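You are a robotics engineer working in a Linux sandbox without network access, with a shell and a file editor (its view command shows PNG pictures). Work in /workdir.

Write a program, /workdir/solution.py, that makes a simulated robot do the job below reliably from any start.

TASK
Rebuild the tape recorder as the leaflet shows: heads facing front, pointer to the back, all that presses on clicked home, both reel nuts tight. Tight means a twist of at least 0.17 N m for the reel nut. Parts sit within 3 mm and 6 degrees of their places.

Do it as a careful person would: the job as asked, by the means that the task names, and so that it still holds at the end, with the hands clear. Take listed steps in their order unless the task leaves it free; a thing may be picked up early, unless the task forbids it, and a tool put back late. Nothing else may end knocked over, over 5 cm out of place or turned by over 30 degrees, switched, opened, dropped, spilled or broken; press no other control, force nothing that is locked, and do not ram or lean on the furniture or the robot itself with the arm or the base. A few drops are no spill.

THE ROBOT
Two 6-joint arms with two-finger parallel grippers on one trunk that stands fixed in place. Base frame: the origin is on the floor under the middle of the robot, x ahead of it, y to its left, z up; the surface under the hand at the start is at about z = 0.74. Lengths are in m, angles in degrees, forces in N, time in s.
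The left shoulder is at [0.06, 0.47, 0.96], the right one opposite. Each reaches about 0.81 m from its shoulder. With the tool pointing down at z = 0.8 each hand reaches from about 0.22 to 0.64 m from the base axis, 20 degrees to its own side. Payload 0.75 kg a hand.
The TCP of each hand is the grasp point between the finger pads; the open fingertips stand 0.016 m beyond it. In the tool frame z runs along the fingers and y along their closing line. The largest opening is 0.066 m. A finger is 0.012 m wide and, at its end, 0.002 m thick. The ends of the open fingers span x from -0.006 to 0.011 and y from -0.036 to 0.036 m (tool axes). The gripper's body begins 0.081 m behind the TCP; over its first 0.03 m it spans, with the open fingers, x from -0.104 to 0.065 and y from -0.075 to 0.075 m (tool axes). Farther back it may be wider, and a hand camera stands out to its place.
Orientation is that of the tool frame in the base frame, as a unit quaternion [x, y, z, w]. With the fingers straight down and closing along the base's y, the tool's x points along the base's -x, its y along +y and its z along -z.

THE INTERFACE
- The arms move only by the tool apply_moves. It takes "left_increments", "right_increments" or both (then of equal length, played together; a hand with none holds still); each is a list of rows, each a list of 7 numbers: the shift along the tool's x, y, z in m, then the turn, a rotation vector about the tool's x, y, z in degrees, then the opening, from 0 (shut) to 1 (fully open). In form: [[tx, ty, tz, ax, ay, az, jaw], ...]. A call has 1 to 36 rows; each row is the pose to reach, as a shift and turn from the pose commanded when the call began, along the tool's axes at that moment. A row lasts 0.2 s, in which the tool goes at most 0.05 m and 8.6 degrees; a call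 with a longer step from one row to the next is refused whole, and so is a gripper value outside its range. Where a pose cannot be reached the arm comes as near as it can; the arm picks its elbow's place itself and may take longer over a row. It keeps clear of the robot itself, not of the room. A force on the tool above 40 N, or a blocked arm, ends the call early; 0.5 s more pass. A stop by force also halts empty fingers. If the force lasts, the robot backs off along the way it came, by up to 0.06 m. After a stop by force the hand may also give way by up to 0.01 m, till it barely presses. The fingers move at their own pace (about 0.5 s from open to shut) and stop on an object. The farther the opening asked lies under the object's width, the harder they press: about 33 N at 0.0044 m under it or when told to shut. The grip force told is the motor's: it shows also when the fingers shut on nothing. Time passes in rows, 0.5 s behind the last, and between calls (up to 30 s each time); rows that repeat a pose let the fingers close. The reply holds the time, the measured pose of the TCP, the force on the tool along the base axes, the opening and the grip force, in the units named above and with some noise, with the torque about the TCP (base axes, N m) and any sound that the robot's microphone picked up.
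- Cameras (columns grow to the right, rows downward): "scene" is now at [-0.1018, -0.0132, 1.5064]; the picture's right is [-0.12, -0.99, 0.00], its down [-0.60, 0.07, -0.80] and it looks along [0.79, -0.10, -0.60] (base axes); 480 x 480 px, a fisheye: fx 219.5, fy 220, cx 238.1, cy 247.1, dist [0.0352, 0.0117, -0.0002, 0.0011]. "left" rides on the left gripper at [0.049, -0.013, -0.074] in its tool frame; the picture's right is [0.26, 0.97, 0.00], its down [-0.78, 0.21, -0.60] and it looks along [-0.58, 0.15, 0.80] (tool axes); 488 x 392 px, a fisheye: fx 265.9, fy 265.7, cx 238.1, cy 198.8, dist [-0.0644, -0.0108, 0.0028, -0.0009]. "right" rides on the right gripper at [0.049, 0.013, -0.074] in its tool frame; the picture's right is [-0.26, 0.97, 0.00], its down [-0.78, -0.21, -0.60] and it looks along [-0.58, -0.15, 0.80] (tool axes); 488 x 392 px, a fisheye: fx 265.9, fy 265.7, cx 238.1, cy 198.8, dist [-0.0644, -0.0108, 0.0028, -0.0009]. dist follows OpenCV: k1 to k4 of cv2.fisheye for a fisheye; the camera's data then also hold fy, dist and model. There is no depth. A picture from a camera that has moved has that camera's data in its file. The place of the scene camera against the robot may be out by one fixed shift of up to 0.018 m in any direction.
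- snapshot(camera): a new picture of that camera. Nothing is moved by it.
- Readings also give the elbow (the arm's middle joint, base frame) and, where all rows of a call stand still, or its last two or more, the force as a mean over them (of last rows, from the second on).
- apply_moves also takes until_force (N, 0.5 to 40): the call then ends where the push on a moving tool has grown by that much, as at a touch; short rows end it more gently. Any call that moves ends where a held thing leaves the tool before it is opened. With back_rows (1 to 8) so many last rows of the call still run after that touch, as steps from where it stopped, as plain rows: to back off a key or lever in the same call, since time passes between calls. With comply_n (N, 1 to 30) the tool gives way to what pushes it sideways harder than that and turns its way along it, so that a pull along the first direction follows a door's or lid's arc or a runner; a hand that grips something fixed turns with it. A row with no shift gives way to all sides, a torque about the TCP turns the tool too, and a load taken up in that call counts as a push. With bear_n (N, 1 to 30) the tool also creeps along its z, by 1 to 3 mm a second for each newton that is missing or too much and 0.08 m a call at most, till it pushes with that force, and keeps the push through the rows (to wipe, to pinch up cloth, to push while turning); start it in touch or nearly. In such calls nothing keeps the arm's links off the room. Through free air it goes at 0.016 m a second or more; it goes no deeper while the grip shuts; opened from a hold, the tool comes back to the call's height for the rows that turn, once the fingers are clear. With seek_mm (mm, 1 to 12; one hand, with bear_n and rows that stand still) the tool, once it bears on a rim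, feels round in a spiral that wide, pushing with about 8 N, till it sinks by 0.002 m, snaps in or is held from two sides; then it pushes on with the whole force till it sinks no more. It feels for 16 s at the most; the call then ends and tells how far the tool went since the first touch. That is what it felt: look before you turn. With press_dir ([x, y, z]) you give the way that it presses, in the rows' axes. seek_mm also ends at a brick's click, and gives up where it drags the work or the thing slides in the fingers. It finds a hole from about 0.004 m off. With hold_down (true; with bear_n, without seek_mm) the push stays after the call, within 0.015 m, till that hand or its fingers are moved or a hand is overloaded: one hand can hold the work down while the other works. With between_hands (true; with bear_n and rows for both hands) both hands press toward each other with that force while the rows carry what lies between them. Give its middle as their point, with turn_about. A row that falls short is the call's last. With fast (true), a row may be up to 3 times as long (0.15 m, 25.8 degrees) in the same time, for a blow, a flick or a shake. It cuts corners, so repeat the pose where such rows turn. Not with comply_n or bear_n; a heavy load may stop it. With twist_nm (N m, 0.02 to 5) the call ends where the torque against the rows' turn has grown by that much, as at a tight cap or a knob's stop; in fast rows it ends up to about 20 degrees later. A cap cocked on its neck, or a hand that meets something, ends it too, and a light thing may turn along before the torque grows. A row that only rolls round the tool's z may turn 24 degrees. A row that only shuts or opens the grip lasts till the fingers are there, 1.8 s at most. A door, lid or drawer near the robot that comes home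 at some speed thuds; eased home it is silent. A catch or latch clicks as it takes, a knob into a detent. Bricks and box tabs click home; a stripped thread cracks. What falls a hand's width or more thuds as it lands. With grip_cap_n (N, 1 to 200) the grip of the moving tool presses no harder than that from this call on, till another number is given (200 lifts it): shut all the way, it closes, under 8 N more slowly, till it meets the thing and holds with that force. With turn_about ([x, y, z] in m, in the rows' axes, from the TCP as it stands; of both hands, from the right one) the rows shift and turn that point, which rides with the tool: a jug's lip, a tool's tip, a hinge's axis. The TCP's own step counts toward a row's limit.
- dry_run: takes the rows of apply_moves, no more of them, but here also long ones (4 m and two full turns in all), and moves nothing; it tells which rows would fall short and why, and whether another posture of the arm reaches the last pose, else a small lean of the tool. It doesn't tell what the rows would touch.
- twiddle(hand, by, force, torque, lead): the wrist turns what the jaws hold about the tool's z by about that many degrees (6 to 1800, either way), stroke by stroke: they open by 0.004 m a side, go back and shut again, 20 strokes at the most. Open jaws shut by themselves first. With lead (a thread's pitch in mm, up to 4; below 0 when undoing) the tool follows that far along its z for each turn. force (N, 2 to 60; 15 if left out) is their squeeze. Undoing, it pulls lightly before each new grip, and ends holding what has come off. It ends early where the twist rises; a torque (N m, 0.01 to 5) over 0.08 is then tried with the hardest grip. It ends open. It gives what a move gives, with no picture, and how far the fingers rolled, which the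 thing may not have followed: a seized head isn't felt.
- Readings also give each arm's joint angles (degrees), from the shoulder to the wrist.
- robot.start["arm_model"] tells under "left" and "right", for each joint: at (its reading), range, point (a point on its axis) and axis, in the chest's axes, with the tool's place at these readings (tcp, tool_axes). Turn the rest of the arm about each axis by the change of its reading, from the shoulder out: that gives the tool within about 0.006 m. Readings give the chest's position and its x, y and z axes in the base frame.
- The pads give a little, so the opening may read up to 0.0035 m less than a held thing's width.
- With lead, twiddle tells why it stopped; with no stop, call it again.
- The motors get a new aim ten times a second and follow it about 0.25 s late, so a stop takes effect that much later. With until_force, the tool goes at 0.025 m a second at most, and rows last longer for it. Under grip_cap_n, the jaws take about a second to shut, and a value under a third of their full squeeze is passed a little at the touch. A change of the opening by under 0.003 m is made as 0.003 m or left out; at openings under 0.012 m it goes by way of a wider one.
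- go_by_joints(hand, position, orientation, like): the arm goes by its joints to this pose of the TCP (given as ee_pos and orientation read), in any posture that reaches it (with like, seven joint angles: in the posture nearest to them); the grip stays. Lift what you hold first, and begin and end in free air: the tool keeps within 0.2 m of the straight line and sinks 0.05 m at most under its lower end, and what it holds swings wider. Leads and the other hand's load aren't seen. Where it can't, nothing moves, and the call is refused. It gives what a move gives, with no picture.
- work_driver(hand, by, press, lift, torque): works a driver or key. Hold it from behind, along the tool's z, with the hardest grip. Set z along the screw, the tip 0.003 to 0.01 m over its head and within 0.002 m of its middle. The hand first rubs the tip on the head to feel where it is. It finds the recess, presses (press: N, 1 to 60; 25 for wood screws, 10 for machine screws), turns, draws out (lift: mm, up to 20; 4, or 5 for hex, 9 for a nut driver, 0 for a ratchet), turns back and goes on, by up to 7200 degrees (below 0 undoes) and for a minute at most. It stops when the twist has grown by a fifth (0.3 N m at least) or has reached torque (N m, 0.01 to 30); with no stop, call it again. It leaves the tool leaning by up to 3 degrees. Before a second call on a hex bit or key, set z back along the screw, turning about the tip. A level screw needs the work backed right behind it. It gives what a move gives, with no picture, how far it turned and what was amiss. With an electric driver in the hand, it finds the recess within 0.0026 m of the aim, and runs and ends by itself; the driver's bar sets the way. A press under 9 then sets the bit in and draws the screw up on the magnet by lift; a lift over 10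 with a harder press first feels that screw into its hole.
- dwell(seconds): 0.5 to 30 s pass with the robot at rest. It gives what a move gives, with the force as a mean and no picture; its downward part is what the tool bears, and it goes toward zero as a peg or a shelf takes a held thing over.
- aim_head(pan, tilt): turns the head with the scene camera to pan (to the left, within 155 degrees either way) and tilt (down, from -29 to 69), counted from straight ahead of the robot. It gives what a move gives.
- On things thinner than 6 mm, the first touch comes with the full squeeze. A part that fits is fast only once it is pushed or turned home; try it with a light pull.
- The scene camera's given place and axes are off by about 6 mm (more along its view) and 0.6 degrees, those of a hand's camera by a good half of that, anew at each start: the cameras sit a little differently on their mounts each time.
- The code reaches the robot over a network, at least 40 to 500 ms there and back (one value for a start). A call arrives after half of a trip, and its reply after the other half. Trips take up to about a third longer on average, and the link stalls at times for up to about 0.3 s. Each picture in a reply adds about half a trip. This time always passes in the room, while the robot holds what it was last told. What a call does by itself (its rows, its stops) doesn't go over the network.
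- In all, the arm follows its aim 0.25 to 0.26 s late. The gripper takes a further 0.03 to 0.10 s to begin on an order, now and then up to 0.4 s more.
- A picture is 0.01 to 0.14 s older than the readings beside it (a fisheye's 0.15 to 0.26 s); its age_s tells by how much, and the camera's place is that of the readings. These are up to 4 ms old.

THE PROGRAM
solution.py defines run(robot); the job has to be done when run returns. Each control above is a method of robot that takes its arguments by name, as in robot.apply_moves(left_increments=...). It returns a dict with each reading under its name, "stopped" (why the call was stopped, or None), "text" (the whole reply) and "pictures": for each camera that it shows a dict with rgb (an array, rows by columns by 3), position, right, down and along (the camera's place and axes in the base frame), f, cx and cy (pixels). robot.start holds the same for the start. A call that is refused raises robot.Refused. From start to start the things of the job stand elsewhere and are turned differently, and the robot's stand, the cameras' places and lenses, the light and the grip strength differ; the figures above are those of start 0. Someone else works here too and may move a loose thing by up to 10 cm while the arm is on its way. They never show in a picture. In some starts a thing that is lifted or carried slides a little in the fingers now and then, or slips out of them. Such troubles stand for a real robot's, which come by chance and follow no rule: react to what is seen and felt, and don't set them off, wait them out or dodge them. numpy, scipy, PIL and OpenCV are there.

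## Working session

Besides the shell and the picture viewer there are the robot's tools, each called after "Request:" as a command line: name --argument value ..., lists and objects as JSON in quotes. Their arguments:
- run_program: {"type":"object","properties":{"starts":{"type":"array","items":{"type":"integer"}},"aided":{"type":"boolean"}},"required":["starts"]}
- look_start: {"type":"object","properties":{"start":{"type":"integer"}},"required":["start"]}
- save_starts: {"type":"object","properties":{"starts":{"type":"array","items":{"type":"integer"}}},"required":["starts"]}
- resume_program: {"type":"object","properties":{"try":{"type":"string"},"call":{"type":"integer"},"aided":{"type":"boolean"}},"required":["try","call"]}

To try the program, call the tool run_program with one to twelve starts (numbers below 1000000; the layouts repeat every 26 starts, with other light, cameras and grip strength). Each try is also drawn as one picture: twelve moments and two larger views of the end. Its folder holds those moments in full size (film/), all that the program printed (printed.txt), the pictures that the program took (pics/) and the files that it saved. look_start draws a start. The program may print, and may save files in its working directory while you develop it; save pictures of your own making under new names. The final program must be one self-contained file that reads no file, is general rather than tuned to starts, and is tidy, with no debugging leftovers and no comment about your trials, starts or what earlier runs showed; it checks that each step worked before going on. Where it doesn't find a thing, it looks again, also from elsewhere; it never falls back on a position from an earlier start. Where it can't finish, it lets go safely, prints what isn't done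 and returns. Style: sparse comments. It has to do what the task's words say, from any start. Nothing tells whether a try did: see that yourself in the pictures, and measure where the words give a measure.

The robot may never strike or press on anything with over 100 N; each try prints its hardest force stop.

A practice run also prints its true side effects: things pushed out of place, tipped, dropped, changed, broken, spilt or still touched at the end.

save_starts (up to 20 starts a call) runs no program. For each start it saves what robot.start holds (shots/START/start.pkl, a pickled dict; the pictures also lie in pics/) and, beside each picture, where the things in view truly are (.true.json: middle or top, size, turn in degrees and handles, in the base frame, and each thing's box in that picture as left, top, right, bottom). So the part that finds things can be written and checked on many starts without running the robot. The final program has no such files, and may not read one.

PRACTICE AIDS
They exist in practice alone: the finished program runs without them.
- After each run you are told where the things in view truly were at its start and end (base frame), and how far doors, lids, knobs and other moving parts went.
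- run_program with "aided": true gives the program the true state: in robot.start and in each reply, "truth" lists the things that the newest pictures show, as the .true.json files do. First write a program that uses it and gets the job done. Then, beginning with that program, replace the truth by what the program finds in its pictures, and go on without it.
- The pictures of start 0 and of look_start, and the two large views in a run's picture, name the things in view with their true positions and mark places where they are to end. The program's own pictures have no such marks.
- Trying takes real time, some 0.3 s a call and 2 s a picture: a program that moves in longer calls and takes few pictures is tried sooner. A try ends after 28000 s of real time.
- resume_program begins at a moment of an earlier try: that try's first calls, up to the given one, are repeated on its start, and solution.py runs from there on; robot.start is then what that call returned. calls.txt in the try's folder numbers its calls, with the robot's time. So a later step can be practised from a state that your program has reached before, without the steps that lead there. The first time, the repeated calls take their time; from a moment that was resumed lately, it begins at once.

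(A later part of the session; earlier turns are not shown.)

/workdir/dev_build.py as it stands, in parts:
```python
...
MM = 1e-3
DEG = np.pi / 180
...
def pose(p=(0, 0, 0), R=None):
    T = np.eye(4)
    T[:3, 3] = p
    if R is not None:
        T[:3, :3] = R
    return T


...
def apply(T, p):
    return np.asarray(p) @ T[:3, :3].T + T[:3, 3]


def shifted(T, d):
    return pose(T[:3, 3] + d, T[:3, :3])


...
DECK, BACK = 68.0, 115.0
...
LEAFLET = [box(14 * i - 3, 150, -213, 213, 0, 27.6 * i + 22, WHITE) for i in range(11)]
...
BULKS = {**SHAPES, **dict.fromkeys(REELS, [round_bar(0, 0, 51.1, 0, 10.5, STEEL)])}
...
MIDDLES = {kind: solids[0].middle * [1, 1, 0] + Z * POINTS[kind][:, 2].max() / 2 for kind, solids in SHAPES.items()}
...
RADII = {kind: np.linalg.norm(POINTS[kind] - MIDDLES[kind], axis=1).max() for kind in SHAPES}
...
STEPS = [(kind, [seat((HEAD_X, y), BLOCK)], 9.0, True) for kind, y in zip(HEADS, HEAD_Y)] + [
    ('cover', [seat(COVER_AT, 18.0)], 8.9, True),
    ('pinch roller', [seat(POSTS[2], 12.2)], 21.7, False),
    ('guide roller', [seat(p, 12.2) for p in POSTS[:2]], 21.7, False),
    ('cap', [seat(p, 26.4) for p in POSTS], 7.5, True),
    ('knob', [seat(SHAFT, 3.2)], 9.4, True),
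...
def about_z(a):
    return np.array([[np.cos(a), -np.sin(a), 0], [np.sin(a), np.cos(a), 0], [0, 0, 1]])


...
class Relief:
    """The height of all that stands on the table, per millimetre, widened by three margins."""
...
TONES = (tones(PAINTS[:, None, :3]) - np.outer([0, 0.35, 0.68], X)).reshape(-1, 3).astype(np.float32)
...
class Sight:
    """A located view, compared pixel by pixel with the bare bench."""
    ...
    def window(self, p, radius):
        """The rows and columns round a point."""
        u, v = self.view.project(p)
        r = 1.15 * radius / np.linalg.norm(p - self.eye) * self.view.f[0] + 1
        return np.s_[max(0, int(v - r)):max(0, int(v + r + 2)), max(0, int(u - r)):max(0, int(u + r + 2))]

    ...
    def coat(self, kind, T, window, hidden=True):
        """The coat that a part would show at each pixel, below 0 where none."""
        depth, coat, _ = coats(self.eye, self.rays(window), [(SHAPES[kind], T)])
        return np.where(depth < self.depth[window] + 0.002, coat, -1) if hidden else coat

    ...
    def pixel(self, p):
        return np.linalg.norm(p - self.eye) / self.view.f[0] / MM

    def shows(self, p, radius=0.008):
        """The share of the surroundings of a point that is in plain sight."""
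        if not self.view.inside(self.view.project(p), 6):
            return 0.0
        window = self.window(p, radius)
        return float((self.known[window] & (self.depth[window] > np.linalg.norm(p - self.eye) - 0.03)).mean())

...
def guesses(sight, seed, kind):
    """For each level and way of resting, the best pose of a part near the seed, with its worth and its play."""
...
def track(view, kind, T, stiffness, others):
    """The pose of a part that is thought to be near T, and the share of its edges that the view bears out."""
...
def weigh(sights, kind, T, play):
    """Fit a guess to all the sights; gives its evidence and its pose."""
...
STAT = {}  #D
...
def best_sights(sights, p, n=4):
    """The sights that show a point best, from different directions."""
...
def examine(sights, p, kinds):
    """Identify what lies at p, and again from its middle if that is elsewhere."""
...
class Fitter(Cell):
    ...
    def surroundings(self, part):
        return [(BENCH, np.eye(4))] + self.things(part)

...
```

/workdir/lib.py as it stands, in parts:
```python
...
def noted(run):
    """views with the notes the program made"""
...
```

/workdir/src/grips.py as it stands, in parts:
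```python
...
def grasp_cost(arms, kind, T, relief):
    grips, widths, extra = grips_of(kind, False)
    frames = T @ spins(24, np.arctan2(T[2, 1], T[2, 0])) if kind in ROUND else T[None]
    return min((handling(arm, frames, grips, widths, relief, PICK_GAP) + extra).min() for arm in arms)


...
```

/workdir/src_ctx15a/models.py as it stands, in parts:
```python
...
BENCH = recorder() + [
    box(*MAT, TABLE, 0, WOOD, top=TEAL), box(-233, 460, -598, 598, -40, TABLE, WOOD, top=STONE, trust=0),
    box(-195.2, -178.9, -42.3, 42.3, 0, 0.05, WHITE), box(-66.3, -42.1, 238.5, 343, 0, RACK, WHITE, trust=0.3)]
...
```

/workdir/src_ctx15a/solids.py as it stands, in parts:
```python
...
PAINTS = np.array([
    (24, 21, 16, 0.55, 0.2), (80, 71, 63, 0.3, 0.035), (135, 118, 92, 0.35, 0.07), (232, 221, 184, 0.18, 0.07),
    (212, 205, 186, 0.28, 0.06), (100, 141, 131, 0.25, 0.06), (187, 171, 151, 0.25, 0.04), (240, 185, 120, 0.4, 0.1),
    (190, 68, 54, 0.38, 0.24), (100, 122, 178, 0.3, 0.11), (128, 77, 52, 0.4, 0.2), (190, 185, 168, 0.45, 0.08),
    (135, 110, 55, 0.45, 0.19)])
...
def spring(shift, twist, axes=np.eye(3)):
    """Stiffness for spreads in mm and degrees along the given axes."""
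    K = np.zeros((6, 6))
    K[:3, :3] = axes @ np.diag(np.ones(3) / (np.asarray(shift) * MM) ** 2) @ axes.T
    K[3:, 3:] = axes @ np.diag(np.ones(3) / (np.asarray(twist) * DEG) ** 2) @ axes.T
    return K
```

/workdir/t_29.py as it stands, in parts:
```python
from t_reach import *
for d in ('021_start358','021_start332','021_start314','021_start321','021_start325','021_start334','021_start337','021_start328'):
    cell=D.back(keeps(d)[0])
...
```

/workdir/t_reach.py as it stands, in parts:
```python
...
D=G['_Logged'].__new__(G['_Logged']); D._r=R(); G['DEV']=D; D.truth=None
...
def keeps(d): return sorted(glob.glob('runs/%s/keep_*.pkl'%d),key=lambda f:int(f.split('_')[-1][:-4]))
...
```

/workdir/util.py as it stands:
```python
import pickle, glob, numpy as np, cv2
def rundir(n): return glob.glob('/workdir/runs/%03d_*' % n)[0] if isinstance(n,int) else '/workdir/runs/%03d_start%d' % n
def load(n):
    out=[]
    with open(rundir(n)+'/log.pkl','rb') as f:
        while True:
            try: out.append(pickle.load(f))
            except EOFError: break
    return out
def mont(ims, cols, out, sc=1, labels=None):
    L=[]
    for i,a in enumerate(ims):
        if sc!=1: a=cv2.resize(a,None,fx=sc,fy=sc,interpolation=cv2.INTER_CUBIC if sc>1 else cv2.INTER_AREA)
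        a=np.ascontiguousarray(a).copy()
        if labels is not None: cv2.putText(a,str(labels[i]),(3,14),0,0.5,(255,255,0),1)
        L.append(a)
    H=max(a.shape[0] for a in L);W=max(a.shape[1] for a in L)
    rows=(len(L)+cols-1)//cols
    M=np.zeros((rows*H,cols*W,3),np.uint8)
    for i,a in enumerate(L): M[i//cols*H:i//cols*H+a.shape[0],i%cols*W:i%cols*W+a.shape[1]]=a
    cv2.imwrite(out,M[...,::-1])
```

View /workdir/v/a.png

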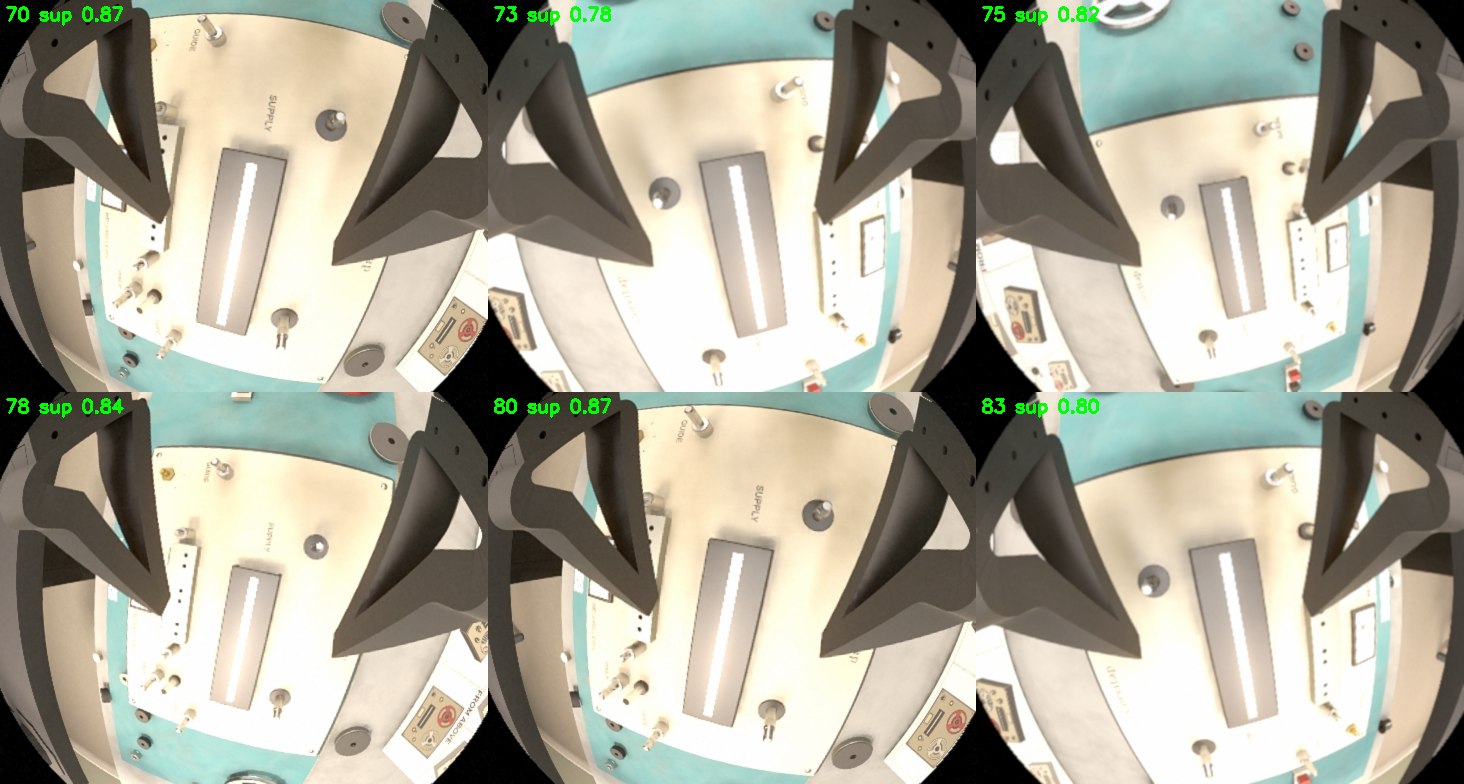

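```bash
cd /workdir && cat > t_30.py <<'EOF'
from lib import *
import sys,time
vs={v.n:v for v in noted((22,366))}
for pair in ([70,73],[80,83],[75,78]):
    views=[vs[n] for n in pair]
    back=[(LEAFLET,views[0].info['leaflet'])]
    sights=[Sight(v,back) for v in views]
    p=np.array([10,-20,76])*MM
    ss=best_sights(sights,p); print(pair,'best',len(ss),[round(s.shows(p),2) for s in sights])
    for s in ss:
        w=s.window(p,0.07); print('  odd',s.odd[w].sum()*s.pixel(p)**2, 'need',0.15*(RADII['cover']/MM)**2)
        g=guesses(s,p,'cover'); print('  ',sorted([(round(float(w)),k) for k,(w,T,pl) in g.items()],reverse=True)[:3])
    o=examine(ss,p,['cover','platform','cap','red reel'])
    print([(round(float(w)),k,(apply(T,MIDDLES[k])/MM).round()) for w,T,k in o[:4]])
EOF
timeout 250 python -u t_30.py
```

```text
[70, 73] best 2 [1.0, 1.0]
  odd 3264.84651367701 need 637.8318749999996
   [(1662, (68.0, 0)), (-722, (68.0, 11)), (-3561, (68.0, 1))]
  odd 5236.587040544961 need 637.8318749999996
   [(-3453, (68.0, 2)), (-3700, (68.0, 1)), (-4272, (68.0, 0))]
[(-246, 'platform', array([ 6., 11., 74.]))]
[80, 83] best 2 [1.0, 1.0]
  odd 2417.3202597599216 need 637.8318749999996
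   [(-4384, (68.0, 10)), (-5328, (68.0, 11)), (-5611, (68.0, 0))]
  odd 5583.226180099641 need 637.8318749999996
   [(-2619, (68.0, 2)), (-2918, (68.0, 1)), (-3400, (68.0, 0))]
[(430, 'cap', array([  8., -11.,  75.])), (425, 'cap', array([  8., -21.,  75.])), (421, 'cap', array([  8., -21.,  75.])), (415, 'cap', array([ 8., -1., 75.]))]
[75, 78] best 2 [1.0, 1.0]
  odd 3676.849242997994 need 637.8318749999996
   [(4709, (68.0, 0)), (203, (68.0, 11)), (-740, (68.0, 1))]
  odd 4135.041891714701 need 637.8318749999996
   [(13666, (68.0, 0)), (6350, (68.0, 11)), (3735, (68.0, 1))]
[(33428, 'cover', array([ 11., -20.,  76.])), (24929, 'cover', array([ 11., -20.,  76.])), (24927, 'cover', array([ 11., -20.,  76.])), (24927, 'cover', array([ 11., -20.,  76.]))]
```

```bash
cd /workdir && cat > t_30.py <<'EOF'
from lib import *
import sys,time
vs={v.n:v for v in noted((22,366))}
for pair in ([70,73],[80,83],[90,93],[75,78]):
    views=[vs[n] for n in pair]
    back=[(LEAFLET,views[0].info['leaflet'])]
    sights=[Sight(v,back) for v in views]
    T=pose(np.array([10.7,-20,68])*MM,about_z(-1*DEG))
    e,T2=weigh(sights,'cover',T,0.5); print(pair,round(float(e)),np.array(STAT[e]).round(1).tolist())
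    for s in sights:
        w=s.window(apply(T,MIDDLES['cover']),RADII['cover']); c=s.coat('cover',T,w)
        print('    light',np.percentile((s.tone[w]-TONES[c])[c>=0,0],[10,50,90]), 'track',track(s.view,'cover',T,spring((1.5,1.5,.3),(.02,.02,3)),[(BENCH,np.eye(4))])[1])
print(PAINTS)
EOF
timeout 250 python -u t_30.py; grep -n "'cover'" src/models.py; grep -n -A12 "^PAINTS" src/solids.py src/models.py | head -40
```

```text
[70, 73] 23007 [[454.4, 545.9, -409.4, 0.7], [454.1, 545.1, 13370.2, 0.7]]
    light [0.3  0.89 1.03] track 0.8804350162468022
    light [0.3  0.71 0.87] track 0.8716178361818236
[80, 83] 17589 [[423.7, 519.3, -156.8, 0.7], [466.6, 554.0, 3527.8, 0.6]]
    light [0.29 0.89 1.03] track 0.8653572882075459
    light [0.36 0.78 0.95] track 0.8676494672856774
[90, 93] 17183 [[451.8, 551.6, -1057.8, 0.6], [465.6, 546.1, 2186.1, 0.7]]
    light [0.3  0.89 1.03] track 0.862794416691845
    light [0.38 0.81 0.98] track 0.8982064419870606
[75, 78] 33426 [[318.1, 414.7, 23686.9, 0.9], [315.9, 421.1, 15726.5, 0.9]]
    light [0.13 0.6  0.74] track 0.8393533267706814
    light [0.14 0.81 0.94] track 0.8081653918597953
[[ 24.    21.    16.     0.55   0.2 ]
 [ 80.    71.    63.     0.3    0.04]
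 [135.   118.    92.     0.35   0.07]
 [232.   221.   184.     0.18   0.07]
 [212.   205.   186.     0.28   0.06]
 [100.   141.   131.     0.25   0.06]
 [187.   171.   151.     0.25   0.04]
 [240.   185.   120.     0.4    0.1 ]
 [190.    68.    54.     0.38   0.24]
 [100.   122.   178.     0.3    0.11]
 [128.    77.    52.     0.4    0.2 ]
 [190.   185.   168.     0.45   0.08]
 [135.   110.    55.     0.45   0.19]]
93:    'cover': cover(1.0),
109:LANDMARKS = {'cover': cover(0.25), **{kind: BULKS[kind] for kind in ('platform', *REELS)}}
122:    ('cover', [seat(COVER_AT, 18.0)], 8.9, True),
src/solids.py:6:PAINTS = np.array([
src/solids.py-7-    (24, 21, 16, 0.55, 0.2), (80, 71, 63, 0.3, 0.035), (135, 118, 92, 0.35, 0.07), (232, 221, 184, 0.18, 0.07),
src/solids.py-8-    (212, 205, 186, 0.28, 0.06), (100, 141, 131, 0.25, 0.06), (187, 171, 151, 0.25, 0.04), (240, 185, 120, 0.4, 0.1),
src/solids.py-9-    (190, 68, 54, 0.38, 0.24), (100, 122, 178, 0.3, 0.11), (128, 77, 52, 0.4, 0.2), (190, 185, 168, 0.45, 0.08),
src/solids.py-10-    (135, 110, 55, 0.45, 0.19)])
src/solids.py-11-BLACK, DARK, GREY, CREAM, WHITE, TEAL, STONE, WOOD, RED, BLUE, TAPE, STEEL, BRASS = range(len(PAINTS))
src/solids.py-12-
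src/solids.py-13-
src/solids.py-14-class Solid:
src/solids.py-15-    """A convex solid between two rings of points, given in mm."""
src/solids.py-16-
src/solids.py-17-    def __init__(self, low, high, paint, top=None, trust=1.0):
src/solids.py-18-        low, high = np.asarray(low, float) * MM, np.asarray(high, float) * MM
```

```bash
cd /workdir && cat src/arm.py | sed -n 1,330p | grep -v '^$' | cut -c1-190
```

```text
# ---------------------------------------------------------------- arms
UPPER_ARM, ELBOW_KINK, FOREARM, HAND = np.hypot(0.3, 0.06), np.arctan2(0.06, 0.3), 0.3, 0.1997
STIFFNESS = np.array([60, 170, 230, 25, 50, 20.0])
JOINT_LOW = np.array([-170, -95, 23, -168, 14, -170]) * DEG
JOINT_HIGH = np.array([170, 68.5, 160, 168, 120, 170]) * DEG
def about_z(a):
    return np.array([[np.cos(a), -np.sin(a), 0], [np.sin(a), np.cos(a), 0], [0, 0, 1]])
def about_y(a):
    return np.array([[np.cos(a), 0, np.sin(a)], [0, 1, 0], [-np.sin(a), 0, np.cos(a)]])
def slopes_of(function, x):
    """How the pose function(x) is nudged by each entry of x."""
    T = function(x)
    return np.stack([gap(T, function(x + 1e-5 * e)) for e in np.eye(len(x))], 1) * 1e5
class Arm:
    """One arm: its readings, its calibration against the bench and the slack of its joints."""
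    def __init__(self, robot, name, bench):
        self.robot, self.name, self.side = robot, name, 1 if name == 'left' else -1
        self.shoulder = np.array(robot.start['arm_model'][name]['point'][1]) + robot.start['chest position']
        self.base = inv(bench)
        # Six joint offsets, then a nudge of the whole arm about its shoulder.
        self.errors = np.zeros(12)
        self.doubt = np.diag(np.r_[np.array([1.5, 1.5, 1.5, 4, 4, 4]) * DEG, np.array([20, 20, 8]) * MM,
                                   np.array([0.3, 0.3, 1.5]) * DEG] ** 2)
        self.drift = np.zeros(6)
        self.jaw, self.width, self.clicked, self.parked = 1.0, 0.0, False, False
        self.read(robot.start)
        self.forget_aim(0.4)
        self.told_mount = inv(self.chain(self.q)) @ View(robot.start['pictures'][name]).T
        self.mount = self.told_mount.copy()
    def chain(self, q, links=False):
        """The tool in the base frame, as the motors tell it."""
        swing = about_z(-self.side * q[0])
        elbow = self.shoulder + swing @ about_y(q[1] + ELBOW_KINK)[:, 2] * UPPER_ARM
        fore = swing @ about_y(q[1] + q[2])
        wrist = elbow + fore[:, 2] * FOREARM
        R = fore @ about_z(-self.side * q[3]) @ about_y(q[4]) @ about_z(-self.side * q[5])
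        return (elbow, wrist) if links else pose(wrist + R[:, 2] * HAND, R)
    def stand(self, errors):
        return self.base @ nudged(pose(self.shoulder), errors[6:]) @ pose(-self.shoulder)
    def place(self, q, errors=None):
        """The tool on the bench at joint readings q."""
        errors = self.errors if errors is None else errors
        return self.stand(errors) @ self.chain(q + errors[:6])
    @property
    def tool(self):
        return nudged(self.place(self.q), self.drift)
    @property
    def gaze(self):
        """The way from the camera to the fingertips, in the tool's axes."""
        return unit(PAD - self.mount[:3, 3])
    def joints(self, tools):
        """Joint readings that put the tool at these poses; nan where they are out of reach."""
        return wrap(self.unchain(inv(self.stand(self.errors)) @ np.asarray(tools)) - self.errors[:6])
    def unchain(self, T):
        R = T[..., :3, :3]
        d = T[..., :3, 3] - R[..., 2] * HAND - self.shoulder
        heading, flat = np.arctan2(d[..., 1], d[..., 0]), np.hypot(d[..., 0], d[..., 1])
        c = ((d * d).sum(-1) - UPPER_ARM ** 2 - FOREARM ** 2) / (2 * UPPER_ARM * FOREARM)
        bend = np.arccos(np.where(np.abs(c) < 1, c, np.nan))
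        lift = np.arctan2(flat, d[..., 2]) - np.arctan2(FOREARM * np.sin(bend), UPPER_ARM + FOREARM * np.cos(bend))
        ch, sh, cp, sp = np.cos(heading), np.sin(heading), np.cos(lift + bend), np.sin(lift + bend)
        M = np.stack([np.stack([ch * cp, sh * cp, -sp], -1), np.stack([-sh, ch, 0 * ch], -1),
                      np.stack([ch * sp, sh * sp, cp], -1)], -2) @ R
        return np.stack([-self.side * heading, lift - ELBOW_KINK, bend + ELBOW_KINK,
                      -self.side * np.arctan2(M[..., 1, 2], M[..., 0, 2]), np.arccos(np.clip(M[..., 2, 2], -1, 1)),
                      -self.side * np.arctan2(M[..., 2, 1], -M[..., 2, 0])], -1)
    def reaches(self, tools, beyond=0.0):
        q = self.joints(tools)
        return ((q > JOINT_LOW - beyond * np.array([0.4, 1, 1, 0.6, 0.8, 0.4])) & (q < JOINT_HIGH + beyond * 0.15)).all(-1)
    def match(self, q, T):
        """Sharpen the rounded joint readings q with the finer tool reading T."""
        J = slopes_of(self.chain, q) * np.repeat([1 / 0.05 / MM, 1 / 0.04 / DEG], 3)[:, None]
        miss = gap(self.chain(q), T) * np.repeat([1 / 0.05 / MM, 1 / 0.04 / DEG], 3)
        return q + np.linalg.solve(J.T @ J + np.eye(6) / (0.3 * DEG) ** 2, J.T @ miss)
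    def read(self, reply):
        n = self.name
        T = pose(reply[n + '_ee_pos'], Rotation.from_quat(reply[n + '_orientation']).as_matrix())
        self.q = self.match(np.array(reply[n + '_joint angles'])[[0, 1, 3, 4, 5, 6]] * DEG, T)
        self.opening, self.reply = reply[n + '_opening'], reply
        self.force = self.base[:3, :3] @ reply.get(n + '_mean force', reply[n + '_wrist_force'])  #D
        self.torque = self.base[:3, :3] @ reply[n + '_torque']  #D
        self.listen(reply)
    def listen(self, reply):
        heard = str(reply.get('heard'))
        self.clicked = 'pop' not in heard and (self.clicked or 'snap' in heard)
    def sag(self, q):
        """What the command must add to joint angles q to hold the arm's weight."""
        out = about_z(-self.side * q[0])[:, 0]
        upper, fore, hand = np.diff([self.shoulder, *self.chain(q, True), self.chain(q)[:3, 3]], axis=0) @ out
        return np.array([0, -3.1 * (upper + fore + 0.45 * hand), -1.75 * (fore + 0.45 * hand), 0, -0.8 * hand, 0]) * DEG
    def command(self, q, lead=0, push=np.zeros(3)):
        """The pose to command so that the joints slide to q the way of `lead` and the tool pushes with a force."""
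        sag = self.sag(q)
        slack = np.array([0.25, 0.2 - 0.35 * sag[1] / DEG, 0.4, 0.12, 0.08, 0.28]) * DEG
        give = slopes_of(self.chain, q)[:3].T @ (push @ self.base[:3, :3]) / STIFFNESS if push.any() else 0
        return self.chain(q + sag + lead * slack + give)
    def forget_aim(self, doubt=0.5):
        """The commanded pose isn't told: guess it from the pose."""
        self.aim, self.aim_doubt = self.command(self.q), np.full(6, (doubt * DEG) ** 2)
    def send(self, aims, jaws, **options):
        """Command these tool poses (base frame); steps that are too long are divided."""
        path, last = [], self.aim
        for T, jaw in zip(aims, jaws):
            d = gap(last, T)
            n = int(max(np.linalg.norm(d[:3]) / 0.047, np.linalg.norm(d[3:]) / (8.2 * DEG))) + 1
            path += [(nudged(last, d * (i + 1) / n), jaw) for i in range(n)]
            last = T
        for i in range(0, len(path), 36):
            steps = [(inv(self.aim) @ T, jaw) for T, jaw in path[i:i + 36]]
            rows = [[*S[:3, 3], *(turn_vector(S[:3, :3]) / DEG), jaw] for S, jaw in steps]
            try:
                self.read(self.robot.apply_moves(**{self.name + '_increments': np.round(rows, 6).tolist()}, **options))
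            except self.robot.Refused as refusal:
                raise Trouble('a move was refused (%s)' % refusal)
            self.aim, self.jaw = path[i:i + 36][-1]
            cut = self.reply['stopped'] or 'out of reach' in self.reply['text']
            if cut:
                self.forget_aim()
            if self.opening < 0.7 * self.width:
                self.width = 0.0
                raise Slip('the part slipped out of the fingers')
            if cut:
                return False
        return True
    def grip(self, opening, **options):
        if opening:
            self.width = 0.0
        self.send([self.aim], [min(opening / JAW, 1.0)], **options)
    def follow(self, path, jaw=None, rest=1, free=True, push=np.zeros(3), **options):
        """Go through these joint readings, leading each joint by its slack."""
        if np.isnan(path).any():
            raise Trouble('the %s hand cannot reach its goal' % self.name)
        aims, mark, lead = [], self.q.copy(), np.zeros(6)
        for q in path:
            moves = np.abs(q - mark) > 0.08 * DEG
            lead, mark = np.where(moves, np.sign(q - mark), lead), np.where(moves, q, mark)
            aims.append(self.command(q, lead, push))
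        aims += aims[-1:] * rest
        before = self.q
        done = self.send(aims, [self.jaw if jaw is None else jaw] * len(aims), **options)
        if done and free:
            miss = path[-1] - self.q
            self.aim_doubt += (0.03 * DEG + 0.004 * np.abs(self.q - before).max()) ** 2
            gain = np.where((lead != 0) | (np.abs(miss) > 0.3 * DEG), self.aim_doubt / (self.aim_doubt + (0.18 * DEG) ** 2), 0)
            self.aim_doubt = self.aim_doubt * (1 - gain) + (gain * np.maximum(np.abs(miss) - 0.35 * DEG, 0) / 2) ** 2
            self.aim = nudged(self.aim, -slopes_of(self.chain, self.q) @ (gain * miss))
        return done
    def line(self, T, step=0.025):
        """Joint readings along the straight way to T, slowing down toward its end."""
        start = self.tool
        d = gap(start, T)
        n = int(max(np.linalg.norm(d[:3]) / step, np.linalg.norm(d[3:]) / (7 * DEG))) + 1
        parts = np.arange(1, n + 1) / n
        if np.linalg.norm(d[:3]) / n > 0.008:
            parts = np.r_[parts[:-1], 1 - 0.3 / n, 1]
        return self.through([nudged(start, d * p) for p in parts])
    def through(self, tools):
        """Joint readings for tool poses near the place of the last picture."""
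        return self.joints([nudged(T, -self.drift) for T in tools])
    def go(self, T, step=0.025, **options):
        return self.follow(self.line(T, step), **options)
    def miss(self, T):
        return np.linalg.norm(T[:3, 3] - self.tool[:3, 3])
    def settle(self, T, tolerance, tries=4, **options):
        for _ in range(tries):
            if self.miss(T) < tolerance:
                break
            self.go(T, **options)
    def picture(self):
        reply = self.robot.snapshot(camera=self.name)
        self.listen(reply)
        view = View(reply['pictures'][self.name])
        self.q = self.match(self.q, view.T @ inv(self.told_mount))
        return self.placed(view)
    def placed(self, view):
        view.T = self.tool @ self.mount
        view.riders = [(solids, inv(self.mount) @ T) for solids, T in fingers(self.opening)]
        return view
    def find_mount(self, view):
        """The camera sits a little differently each time: find its place from the fingers' outline."""
        view.T = self.mount
        for reach, widths in ((30, (18, 12)), (20, (10, 7)), (12, (6, 4)), (6, (3, 2)), (4, (1.5, 1))):
            edges = Edges(view, fingers(self.opening), [], reach)
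            d, _ = best_nudge([edges], view.T[:3, 3], spring(3, 0.25), -gap(view.T, self.told_mount), widths)
            view.T = nudged(view.T, -d)
        self.mount = view.T
    def expected(self):
        """The camera's pose by the joints, its slopes by the calibration and how sure it is."""
        def camera(errors):
            return self.place(self.q, errors) @ self.mount
        J = slopes_of(camera, self.errors)
        return camera(self.errors), J, J @ self.doubt @ J.T + np.linalg.inv(spring(0.9, 0.22))
    def learn(self, camera, gained):
        """Take in a camera pose fitted under the expected one; `gained` is the picture's share of the stiffness."""
        guess, J, spread = self.expected()
        gain = self.doubt @ J.T @ np.linalg.inv(spread)
        self.errors = self.errors + gain @ gap(guess, camera)
        self.doubt = self.doubt - gain @ (spread - np.linalg.inv(np.linalg.inv(spread) + gained)) @ gain.T
        self.doubt += np.diag(np.r_[np.full(6, 0.01 * DEG), np.full(3, 0.05 * MM), np.zeros(3)] ** 2)
        self.drift = gap(self.place(self.q), camera @ inv(self.mount))
```

```bash
cd /workdir && cat > t_31.py <<'EOF'
from lib import *
import sys
for n,name,kw,res in load((22,375)):
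    if n>=166 and name=='apply_moves':
        rows=np.array(kw['right_increments'])
        print(n,len(rows),{k:v for k,v in kw.items() if 'incr' not in k},'pos',np.array(res['right_ee_pos'])*1000,'F',res['right_wrist_force'],'q',res['right_joint angles'])
        if n==172:
            R=Rotation.from_quat(last['right_orientation']).as_matrix()
            print((rows[:8,:3]@R.T*1000).round(1), (rows[:8,3:6]@R.T).round(1))
        last=res
EOF
python t_31.py
```

```text
166 2 {} pos [ 671.5 -237.7  772.1] F [-12.1, -5.1, 1.3] q [22.9, 61.4, 0.0, 47.4, -9.2, 48.5, -156.1]
167 4 {} pos [ 673.4 -236.8  756.7] F [-12.6, -6.1, 3.7] q [22.9, 63.5, 0.0, 46.2, -9.3, 47.4, -155.9]
168 1 {} pos [ 674.3 -235.9  757.5] F [-7.9, -3.0, 2.8] q [22.9, 63.6, 0.0, 46.1, -9.3, 47.0, -155.8]
169 3 {} pos [ 673.  -236.6  757.6] F [32.1, 11.9, -18.5] q [22.9, 63.3, 0.0, 46.4, -9.3, 47.3, -156.0]
170 3 {} pos [ 673.1 -236.9  759.2] F [32.2, 13.1, -19.2] q [22.9, 63.1, 0.0, 46.6, -9.2, 47.4, -156.3]
172 26 {} pos [ 672.8 -238.3  761.9] F [8.8, 2.6, -1.6] q [22.7, 62.9, 0.0, 46.5, -8.8, 47.9, -156.8]
[[  1.2  -1.9  -2.6]
 [  1.6  -1.8  14. ]
 [  7.    0.4  37. ]
 [ -2.6   6.9  41.4]
 [-14.6  10.9  39.8]
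 [-26.9  14.5  38.2]
 [-39.5  17.7  36.5]
 [-52.3  20.4  34.8]] [[  0.    0.1   0.1]
 [  0.1  -0.    0.1]
 [  0.8  -1.9   0.1]
 [  2.3  -0.7  -4.2]
 [  3.6   1.2  -9.1]
 [  4.7   3.  -14. ]
 [  5.6   4.7 -19. ]
 [  6.3   6.3 -24.1]]
```

```bash
cd /workdir && cat > t_31.py <<'EOF'
from lib import *
import sys,glob
out=[]
for d in sorted(glob.glob('runs/021_*')+glob.glob('runs/022_*')):
    run,start=int(d.split('/')[1][:3]),int(d.split('start')[1]); last=None
    for n,name,kw,res in load((run,start)):
        if name=='apply_moves' and isinstance(res,dict):
            h='left' if 'left_increments' in kw else 'right'
            F=np.array(res[h+'_wrist_force'])
            if last is not None and np.linalg.norm(F)>27:
                dz=(res[h+'_ee_pos'][2]-last[h+'_ee_pos'][2])*1000
                rows=np.array(kw[h+'_increments']); R=Rotation.from_quat(last[h+'_orientation']).as_matrix()
                q=np.array(res[h+'_joint angles'])[[1,3,5]]
                if F[2]<0: out.append('%d %d %s n%d F %s cmd dz %.0f got %.0f q %s open %.0f %s'%(run,start,h[0],n,F.round(),(R@rows[-1,:3])[2]*1000,dz,q.round(),res[h+'_opening']*1000,'STOP' if res['stopped'] else ''))
        if isinstance(res,dict) and 't' in res: last=res
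print(len(out)); print('\n'.join(out[-45:]))
EOF
timeout 500 python t_31.py
```

```text
3
21 325 r n345 F [ 27.  12. -16.] cmd dz 2 got 2 q [63. 46. 49.] open 24 
22 375 r n169 F [ 32.  12. -18.] cmd dz 32 got 0 q [63. 46. 47.] open 24 
22 375 r n170 F [ 32.  13. -19.] cmd dz 0 got 2 q [63. 47. 47.] open 24 
```

```bash
cd /workdir && cat > t_31.py <<'EOF'
from lib import *
import sys,glob
out=[]
for d in sorted(glob.glob('runs/021_*')+glob.glob('runs/022_*')+glob.glob('runs/019_*')):
    run,start=int(d.split('/')[1][:3]),int(d.split('start')[1]); last=None; seq=0
    for n,name,kw,res in load((run,start)):
        if name=='apply_moves' and isinstance(res,dict):
            h='left' if 'left_increments' in kw else 'right'
            F=np.array(res[h+'_wrist_force']); rows=np.array(kw[h+'_increments']); q=np.array(res[h+'_joint angles'])[[1,3,5]]
            if seq:
                dz=(res[h+'_ee_pos'][2]-last[h+'_ee_pos'][2])*1000
                R=Rotation.from_quat(last[h+'_orientation']).as_matrix()
                out[-1]+=' | F %s cmd %.0f got %.0f'%(F.round().astype(int),(R@rows[-1,:3])[2]*1000,dz); seq-=1
            if len(rows)==1 and rows[0,6]==0 and q[0]>56 and res[h+'_opening']>0.005:
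                out.append('%d %d %s n%d q %s open %.0f'%(run,start,h[0],n,q.round().astype(int),res[h+'_opening']*1000)); seq=2
        if isinstance(res,dict) and 't' in res: last=res
print(len(out)); print('\n'.join(out[-45:]))
EOF
timeout 500 python t_31.py
```

```text
162
21 334 l n407 q [58 57 40] open 20 | F [14 -6 -5] cmd 32 got 18 | F [ 2 -1 -5] cmd 23 got 17
21 334 r n570 q [59 39 61] open 22 | F [ -9 -12   0] cmd 7 got 3 | F [-3 -3  0] cmd 0 got -0
21 334 r n574 q [59 39 61] open 23 | F [-10 -12   0] cmd 1 got 2 | F [-6 -7 -1] cmd 0 got -0
21 334 r n578 q [59 39 61] open 23 | F [-11 -12   1] cmd 2 got 2 | F [-3 -4 -1] cmd 0 got 0
21 334 r n582 q [59 39 61] open 24 | F [ -7 -10  -1] cmd 2 got 3 | F [-7 -7  0] cmd 0 got -0
21 334 r n586 q [59 39 61] open 24 | F [ -9 -11  -1] cmd 2 got 3 | F [-6 -6  0] cmd 0 got -0
21 334 r n590 q [59 39 61] open 24 | F [ -9 -12   0] cmd 2 got 3 | F [-3 -4  0] cmd 0 got -0
21 334 r n595 q [58 40 60] open 23 | F [-11 -12   0] cmd 2 got 3 | F [-5 -5  0] cmd 0 got -0
21 334 r n599 q [59 39 62] open 22 | F [-10 -13  -1] cmd 3 got 3 | F [-5 -4  0] cmd 0 got -0
21 334 r n603 q [59 39 61] open 23 | F [ -8 -11  -1] cmd 2 got 3 | F [-5 -6 -1] cmd 0 got -0
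21 334 r n607 q [59 39 61] open 23 | F [ -8 -12  -1] cmd 2 got 3 | F [-7 -7 -1] cmd 0 got -0
21 334 r n611 q [59 40 61] open 24 | F [-10 -13   1] cmd 2 got 3 | F [-2 -2  0] cmd 0 got -0
21 334 r n615 q [59 39 61] open 24 | F [-6 -9  0] cmd 2 got 3 | F [-2 -2 -1] cmd 0 got -0
21 334 r n620 q [59 39 61] open 23 | F [ -6 -10   0] cmd 2 got 3 | F [-5 -6  0] cmd 0 got -0
21 334 r n624 q [59 39 61] open 23 | F [-12 -14   1] cmd 2 got 3 | F [-3 -4  0] cmd 0 got -1
21 334 r n628 q [59 38 62] open 23 | F [-11 -13   0] cmd 1 got 3 | F [-6 -6 -1] cmd 0 got -0
21 334 r n632 q [59 39 61] open 23 | F [-10 -12   0] cmd 2 got 3 | F [-5 -6  0] cmd 0 got -0
21 334 r n636 q [59 38 62] open 24 | F [-10 -12   0] cmd 3 got 3 | F [-3 -3  0] cmd 0 got -0
21 334 r n640 q [59 40 61] open 24 | F [-14 -16   3] cmd 1 got 2 | F [-6 -8 -1] cmd 0 got -0
21 334 r n645 q [59 39 61] open 23 | F [-11 -14   1] cmd 3 got 3 | F [ -8 -10  -1] cmd 0 got -0
21 334 r n649 q [59 39 61] open 22 | F [-10 -11   0] cmd 1 got 3 | F [-4 -5 -1] cmd 0 got -0
21 334 r n653 q [59 39 61] open 23 | F [-14 -16   2] cmd 2 got 3 | F [-1 -2  1] cmd 0 got -0
21 334 r n657 q [59 40 61] open 23 | F [ -9 -12   1] cmd 1 got 2 | F [-2 -3  0] cmd 0 got -0
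21 334 r n661 q [59 40 61] open 23 | F [-11 -15   1] cmd 3 got 2 | F [ -8 -10  -1] cmd 0 got -0
21 334 r n665 q [59 39 61] open 24 | F [ -9 -12   0] cmd 1 got 3 | F [-2 -4  0] cmd 0 got -0
21 334 r n670 q [59 39 61] open 24 | F [ -7 -10  -2] cmd 3 got 2 | F [-4 -4 -1] cmd 0 got -0
21 334 r n674 q [58 40 60] open 23 | F [-10 -14   1] cmd 2 got 3 | F [-6 -6  0] cmd 0 got -0
21 334 r n678 q [59 38 61] open 23 | F [-6 -3 -3] cmd 1 got -0 | F [-6 -3  0] cmd 0 got -0
21 334 r n685 q [59 40 60] open 24 | F [-8 -3  0] cmd -12 got -0 | F [-4 -2  0] cmd 0 got -0
21 334 r n692 q [59 40 61] open 24 | F [-8 -4  0] cmd -12 got -0 | F [-4 -2 -1] cmd 0 got -0
21 334 r n698 q [59 40 60] open 24 | F [11  6  0] cmd -0 got -0 | F [-1  0  0] cmd -8 got 0
21 334 l n808 q [56 40 68] open 24 | F [-16   7   1] cmd -1 got -1 | F [-13   7   0] cmd 0 got 1
21 334 l n837 q [56 41 68] open 22 | F [-13   6   1] cmd -1 got -0 | F [-6  3  0] cmd 0 got 0
21 334 l n851 q [56 41 67] open 24 | F [-8  7 -2] cmd -0 got 0 | F [ 1 -2  0] cmd 0 got -0
21 334 l n864 q [56 41 67] open 23 | F [ 13 -11   0] cmd 0 got 1 | F [0 0 0] cmd -6 got 0
21 337 r n237 q [60 55 44] open 19 | F [ 9  2 -6] cmd 31 got 15 | F [ 7  2 -4] cmd 17 got 17
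21 337 l n384 q [61 54 38] open 14 | F [  6 -12  -5] cmd 30 got 15 | F [  6 -12  -4] cmd 15 got 15
21 337 l n893 q [56 40 68] open 22 | F [-12   5   0] cmd 2 got 2 | F [ 7 -4  1] cmd 0 got 0
21 358 r n388 q [59 53 44] open 14 | F [ 7  2 -4] cmd 33 got 14 | F [ 0  0 -4] cmd 17 got 16
21 358 l n416 q [69 37 38] open 21 | F [ 14 -12  -4] cmd 32 got 16 | F [ 9 -7 -4] cmd 16 got 12
21 358 r n577 q [67 34 65] open 52 | F [20  9 -4] cmd 35 got 17 | F [18  8 -4] cmd 17 got 17
22 365 l n88 q [60 38 45] open 53 | F [-1  0 -5] cmd 24 got 16 | F [-4  5 -3] cmd 16 got 23
22 371 l n52 q [57 56 48] open 52 | F [ 8 -1 -6] cmd 17 got 12 | F [ 1  1 -6] cmd 14 got 12
22 375 r n101 q [64 37 48] open 37 | F [ 2  0 -5] cmd 42 got 13 | F [ 0 -1 -5] cmd 13 got 15
22 375 r n168 q [64 46 47] open 24 | F [ 32  12 -18] cmd 32 got 0 | F [ 32  13 -19] cmd 0 got 2
```

```bash
cd /workdir && grep -n -B14 -A6 -E '^34[5-8] ' runs/021_start325/out.txt | cut -c1-190 | grep -v -E 'travel miss' | head -34; grep -n "^MAT\|^TABLE\|MAT =" src/models.py; sed -n 1,200p src/models.py | grep -n -i "MAT" | head
```

```text
305-Fitted: cover.
306-===== pinch roller
309-332 look r sup 0.91 corr [-1.3 -0.1  0.2 -0.1  0.  -0.1]
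311-335 look r sup 0.90 corr [ 1.8  1.2 -0.5  0.2 -0.   0.1]
312-      found 5807 lead 2767 pinch roller at [ 153.  -299.1   -4.7] yaw -3 tilt 0 TRUE off [0.5 0.1 0.4] yaw -152 tilt 0
313-   plan pinch roller cost 2.0 right SEAT w 26 [ 153 -299   -5] hd 177 lean -24 -> [-68 -80  87] hd -150 lean -25 
315-337 look r sup 0.00 corr [0. 0. 0. 0. 0. 0.]
316-      sighted 0.82 [ 0.9 -0.1  0.1  0.   0.   0. ] pinch roller at [ 153.9 -299.2   -4.6] yaw -3 tilt 0 TRUE off [-0.4  0.2  0.3] yaw -152 tilt 0
317-340 t733 r above [ 0.1 -0.2  1.5] F [-8. -5. -1.] open 37.1 
318-342 t735 r at the grasp [ 0.5 -0.6  1.1] F [ 7.  2. -0.] open 37.1 
319:346 look r sup 0.63 corr [-0.4  0.5  0.3 -0.  -0.4 -0. ]
320-      refit 0.75 [ 2.1 -0.1  1.4 -0.1  1.  -0.1]
322:348 look r sup 0.88 corr [-0.2 -0.3 -0.2  0.   0.6  0. ]
323-      refit 0.69 [0.2 0.3 0.1 0.1 0.9 0. ]
324-      over pinch roller at [-69.  -82.3 122.8] yaw 30 tilt 1 TRUE off [ 1.5  0.3 -0.1] yaw -121 tilt 11
325-352 t749 r peck pinch roller aim [0. 0.] level 0.0 landed [0.9 0.  0.8] F [-5. -6.  9.] open 24.1 
326-353 t752 r peck pinch roller aim [-0.8 -0. ] level 0.8 landed [-1.   0.7 -0.2] F [-0.  0. 10.] open 24.1 
327-354 t754 r peck pinch roller aim [-0.9 -0.5] level 0.6 landed [-1.6  0.7 -0.8] F [-3. -2.  7.] open 24.1 
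328-355 t755 r   deeper [-1.6  1.9 -6.7] F [ 0. -0.  8.] open 24.1 
7:TABLE = -11.6
8:MAT = (-197.7, 138.0, -388.5, 388.5)
5:# The bench frame has its origin on the mat under the middle of the deck, x away from the robot.
8:MAT = (-197.7, 138.0, -388.5, 388.5)
37:    box(*MAT, TABLE, 0, WOOD, top=TEAL), box(-233, 460, -598, 598, -40, TABLE, WOOD, top=STONE, trust=0),
```

```bash
cd /workdir && for s in 371 376 378; do echo "=== $s"; sed -n '/DROPPED/,$p' runs/022_start$s/out.txt | grep -v -E 'travel miss|^  File|^    |Traceback|TimeUp' | cut -c1-140 | awk '/look/{printf "%s ", $1; next} {print ""; print}' | head -14;  sed -n '/DROPPED/,$p' runs/022_start$s/out.txt | grep -E '^      (found|gone|on post)' | cut -c1-160 | head -8; done
```

```text
=== 371

===== DROPPED

Looking where it went: test.
115 117 119 121 124 
Trying again: the silver reel is not on its post.
126 129 131 134 136 139 
Trying again: no hand can take the silver reel to its place.

Trying again: no hand can take the silver reel to its place.

Trying again: no hand can take the silver reel to its place.
141 144 147 150 152 155 157 160 162 164 167 169 171 173 175       on post [5.6 4.4 5.5 7.6] [ 1.3  1.4 19.1  0.2 -0.1 -0.9] silver reel at [ 53.4 -66.6 106.3] yaw -1 tilt 0 TRUE off [  8.1  27.6 -21.6] yaw -24 tilt 14
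      on post [ 9.8  8.   9.3 10.6] [-0.9  1.4 18.7  0.   0.3  2. ] silver reel at [ 51.3 -66.6 105.9] yaw 2 tilt 0 TRUE off [ 10.2  27.6 -21.2] yaw -24 tilt 14
      on post [ 26.4  20.  -81.2  18.6] [ 2.4  0.3  1.1 -0.8  0.5 -2.4] silver reel at [ 54.7 -67.6  88.3] yaw -2 tilt 1 TRUE off [ 6.8 28.6 -3.6] yaw -24 tilt 
      on post [23.6 20.9 20.7 16.4] [-0.6 -0.5  0.1 -0.4  0.5  2.6] silver reel at [ 51.6 -68.5  87.2] yaw 3 tilt 1 TRUE off [ 9.9 29.5 -2.5] yaw -24 tilt 14
      found 15871 lead 15871 silver reel at [ 60.9 -39.2  85.1] yaw 97 tilt 14 TRUE off [ 0.6  0.2 -0.4] yaw -24 tilt 14
      found 15027 lead 17914 silver reel at [ 60.9 -39.1  85.4] yaw 97 tilt 14 TRUE off [ 0.6  0.1 -0.7] yaw -24 tilt 14
      found 564 lead 319 cap at [  65.4 -330.3    7.4] yaw 88 tilt 90 TRUE off [ 66.1 126.3  -2.7] yaw 19 tilt 0
=== 376

===== DROPPED

Looking where it went: test.

Trying again: the left hand cannot reach its goal.
89 92 94 97 
Trying again: no hand can take the red reel to its place.

Trying again: no hand can take the red reel to its place.

Trying again: no hand can take the red reel to its place.
99 102 104 106 108 110 113 115 118 120 123 125 127 130 132 135 137 141 143 146 149 152       found 27776 lead 27776 red reel at [36.9 31.7 83.2] yaw 14 tilt 12 TRUE off [0.6 0.3 0.5] yaw 15 tilt 12
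      found 32458 lead 32458 red reel at [36.9 31.7 83.4] yaw 14 tilt 12 TRUE off [0.6 0.3 0.3] yaw 15 tilt 12
      found 791 lead 280 cap at [ 72.2 329.5   7.4] yaw -119 tilt 90 TRUE off [  59.3 -555.5   -2.7] yaw 85 tilt 0
      found 791 lead 280 cap at [ 72.2 329.5   7.4] yaw -119 tilt 90 TRUE off [-293.7 -476.5  -13.7] yaw 99 tilt 180
      found 6985 lead 6985 red reel at [53.  22.8 76.7] yaw 22 tilt 14 TRUE off [-15.5   9.2   7. ] yaw 15 tilt 12
=== 378

===== DROPPED

Trying again: test.
60 63 65 67 69 71 73 75 77 79 82 84 86 88 91 93 96 98 101 104 107 110 113 115 118 120 122 124 126 128 131 133 135 137 139 141 143 145       found 779 lead 138 cap at [  74.4 -327.7    7.4] yaw 129 tilt 90 TRUE off [-103.9    1.7   -2.7] yaw -90 tilt 0
      gone guide roller [-183.4 -134.1    6.9]
      found 881 lead 501 guide roller at [-184.8 -135.3    6.9] yaw 1 tilt 0 TRUE off [ 0.3  1.3 -0.2] yaw -164 tilt 0
```

```bash
cd /workdir && cp -r src src_ctx16a && cat > t_32.py <<'EOF'
from t_reach import *
for d in ['022_start366','021_start314','022_start375','022_start384','021_start332','021_start358','021_start325','021_start321']:
    cell=D.back(keeps(d)[0])
    for part in cell.loose:
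        p=part.middle
        if p[0]<BACK*MM or abs(p[1])>0.26 or part.kind=='cover': continue
        steps = STEPS[:[step[0] for step in STEPS].index(part.kind) + 1]
        relief = Relief(cell.surroundings(part) + [(BULKS[kind], seat) for kind, seats, _, _ in steps for seat in seats])
        pushed = shifted(part.T, [0.003, -0.005 * np.sign(p[1]), 0])
        print(d,int(d.split('start')[1])%26,part.kind,p/MM,['%.1f'%grasp_cost(cell.arms,part.kind,T,relief) for T in (part.T,pushed)])
EOF
timeout 500 python t_32.py; diff <(grep -A12 "^def stranded" src_v1/grips.py) <(grep -A12 "^def stranded" src/grips.py); for d in 021_start314 021_start332 021_start358; do grep -E 'plan platform|Trying|=== fetch' runs/$d/out.txt | cut -c1-150 | head -5; done
```

```text
022_start366 2 platform [126.1 212.9   6.2] ['0.6', '0.6']
022_start366 2 platform [ 179.7 -173.1   -5.4] ['4.1', 'inf']
021_start314 2 platform [126.3 212.2   6.2] ['0.6', '0.6']
021_start314 2 platform [ 179.4 -173.1   -5.4] ['4.3', 'inf']
022_start375 11 pinch roller [ 168.7 -214.8   -4.7] ['5.4', 'inf']
022_start384 20 platform [167.6 -86.   -5.4] ['inf', 'inf']
022_start384 20 knob [167.8 192.8  -2.8] ['3.0', '3.4']
022_start384 20 cap [ 204.  -169.8   -6.6] ['0.6', '0.6']
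021_start332 20 platform [167.9 -85.4  -5.4] ['inf', 'inf']
021_start332 20 knob [167.8 193.1  -2.8] ['3.1', '3.3']
021_start332 20 cap [ 203.9 -169.7   -6.6] ['0.6', '0.8']
021_start358 20 platform [168.1 -85.7  -5.4] ['inf', 'inf']
021_start358 20 knob [167.6 192.9  -2.8] ['2.7', '3.3']
021_start358 20 cap [ 203.8 -169.4   -6.6] ['0.6', '0.7']
021_start325 13 pinch roller [ 167.9 -204.2   -4.7] ['inf', 'inf']
021_start321 9 guide roller [ 133.4 -173.2    6.9] ['1.9', '2.3']
021_start321 9 knob [164.5 150.4  -2.8] ['3.0', '3.6']
1,2c1,2
< def stranded(arms, part, relief):
<     """Whether a part lies so far behind the deck that the fingers can hardly get at it, or not after a slight push."""
---
> def stranded(arms, part, others):
>     """Whether a part lies so far behind the deck that the fingers will hardly get at it, or not after a slight push."""
3a4,7
>     if p[0] < BACK * MM or abs(p[1]) > 0.26:
>         return False
>     steps = STEPS[:[step[0] for step in STEPS].index(part.kind) + 1]
>     relief = Relief(others + [(BULKS[kind], seat) for kind, seats, _, _ in steps for seat in seats])
5c9
<     return p[0] > BACK * MM and abs(p[1]) < 0.26 and grasp_cost(arms, part.kind, pushed, relief, True) > HARD_GRASP
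---
>     return any(grasp_cost(arms, part.kind, T, relief) > HARD_GRASP for T in (part.T, pushed))
10,13d13
<     edge, floor = (MAT[1], TABLE) if part.middle[0] > (MAT[1] + 4) * MM else (BACK, 0)
<     outline, best = outline_of('cover', grip), (np.inf, None)
<     for heading, lean, roll in product(range(45, 81, 5), range(0, 21, 5), (0, 8)):
<         out = about_z(-arm.side * heading * DEG)[:, 0]
   plan platform cost 8.8 right SEAT w 52 [ 178 -173   -3] hd 45 lean +45 -> [ 52 -70  78] hd 75 lean +45 cramped
   plan platform cost 1.3 left SEAT w 52 [126 213   7] hd 133 lean -25 -> [52 68 76] hd 119 lean -25 
===== fetch platform [167.9 -85.4  -5.4] False
===== fetch platform [167.  -85.1  -5.4] True
===== fetch platform [167.  -85.1  -5.4] True
Trying again: the left hand cannot reach its goal.
Trying again: the blue head does not go onto its post.
Trying again: no hand can take the platform to its place.
   plan platform cost 2.7 left SEAT w 52 [ 75 204   7] hd 109 lean -35 -> [52 68 76] hd 119 lean -35 
Trying again: no hand can take the platform to its place.
Trying again: no hand can take the platform to its place.
   plan platform cost 6.6 right SEAT w 52 [167 -86  -2] hd -172 lean -10 -> [ 51 -71  80] hd 59 lean -10 cramped
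```

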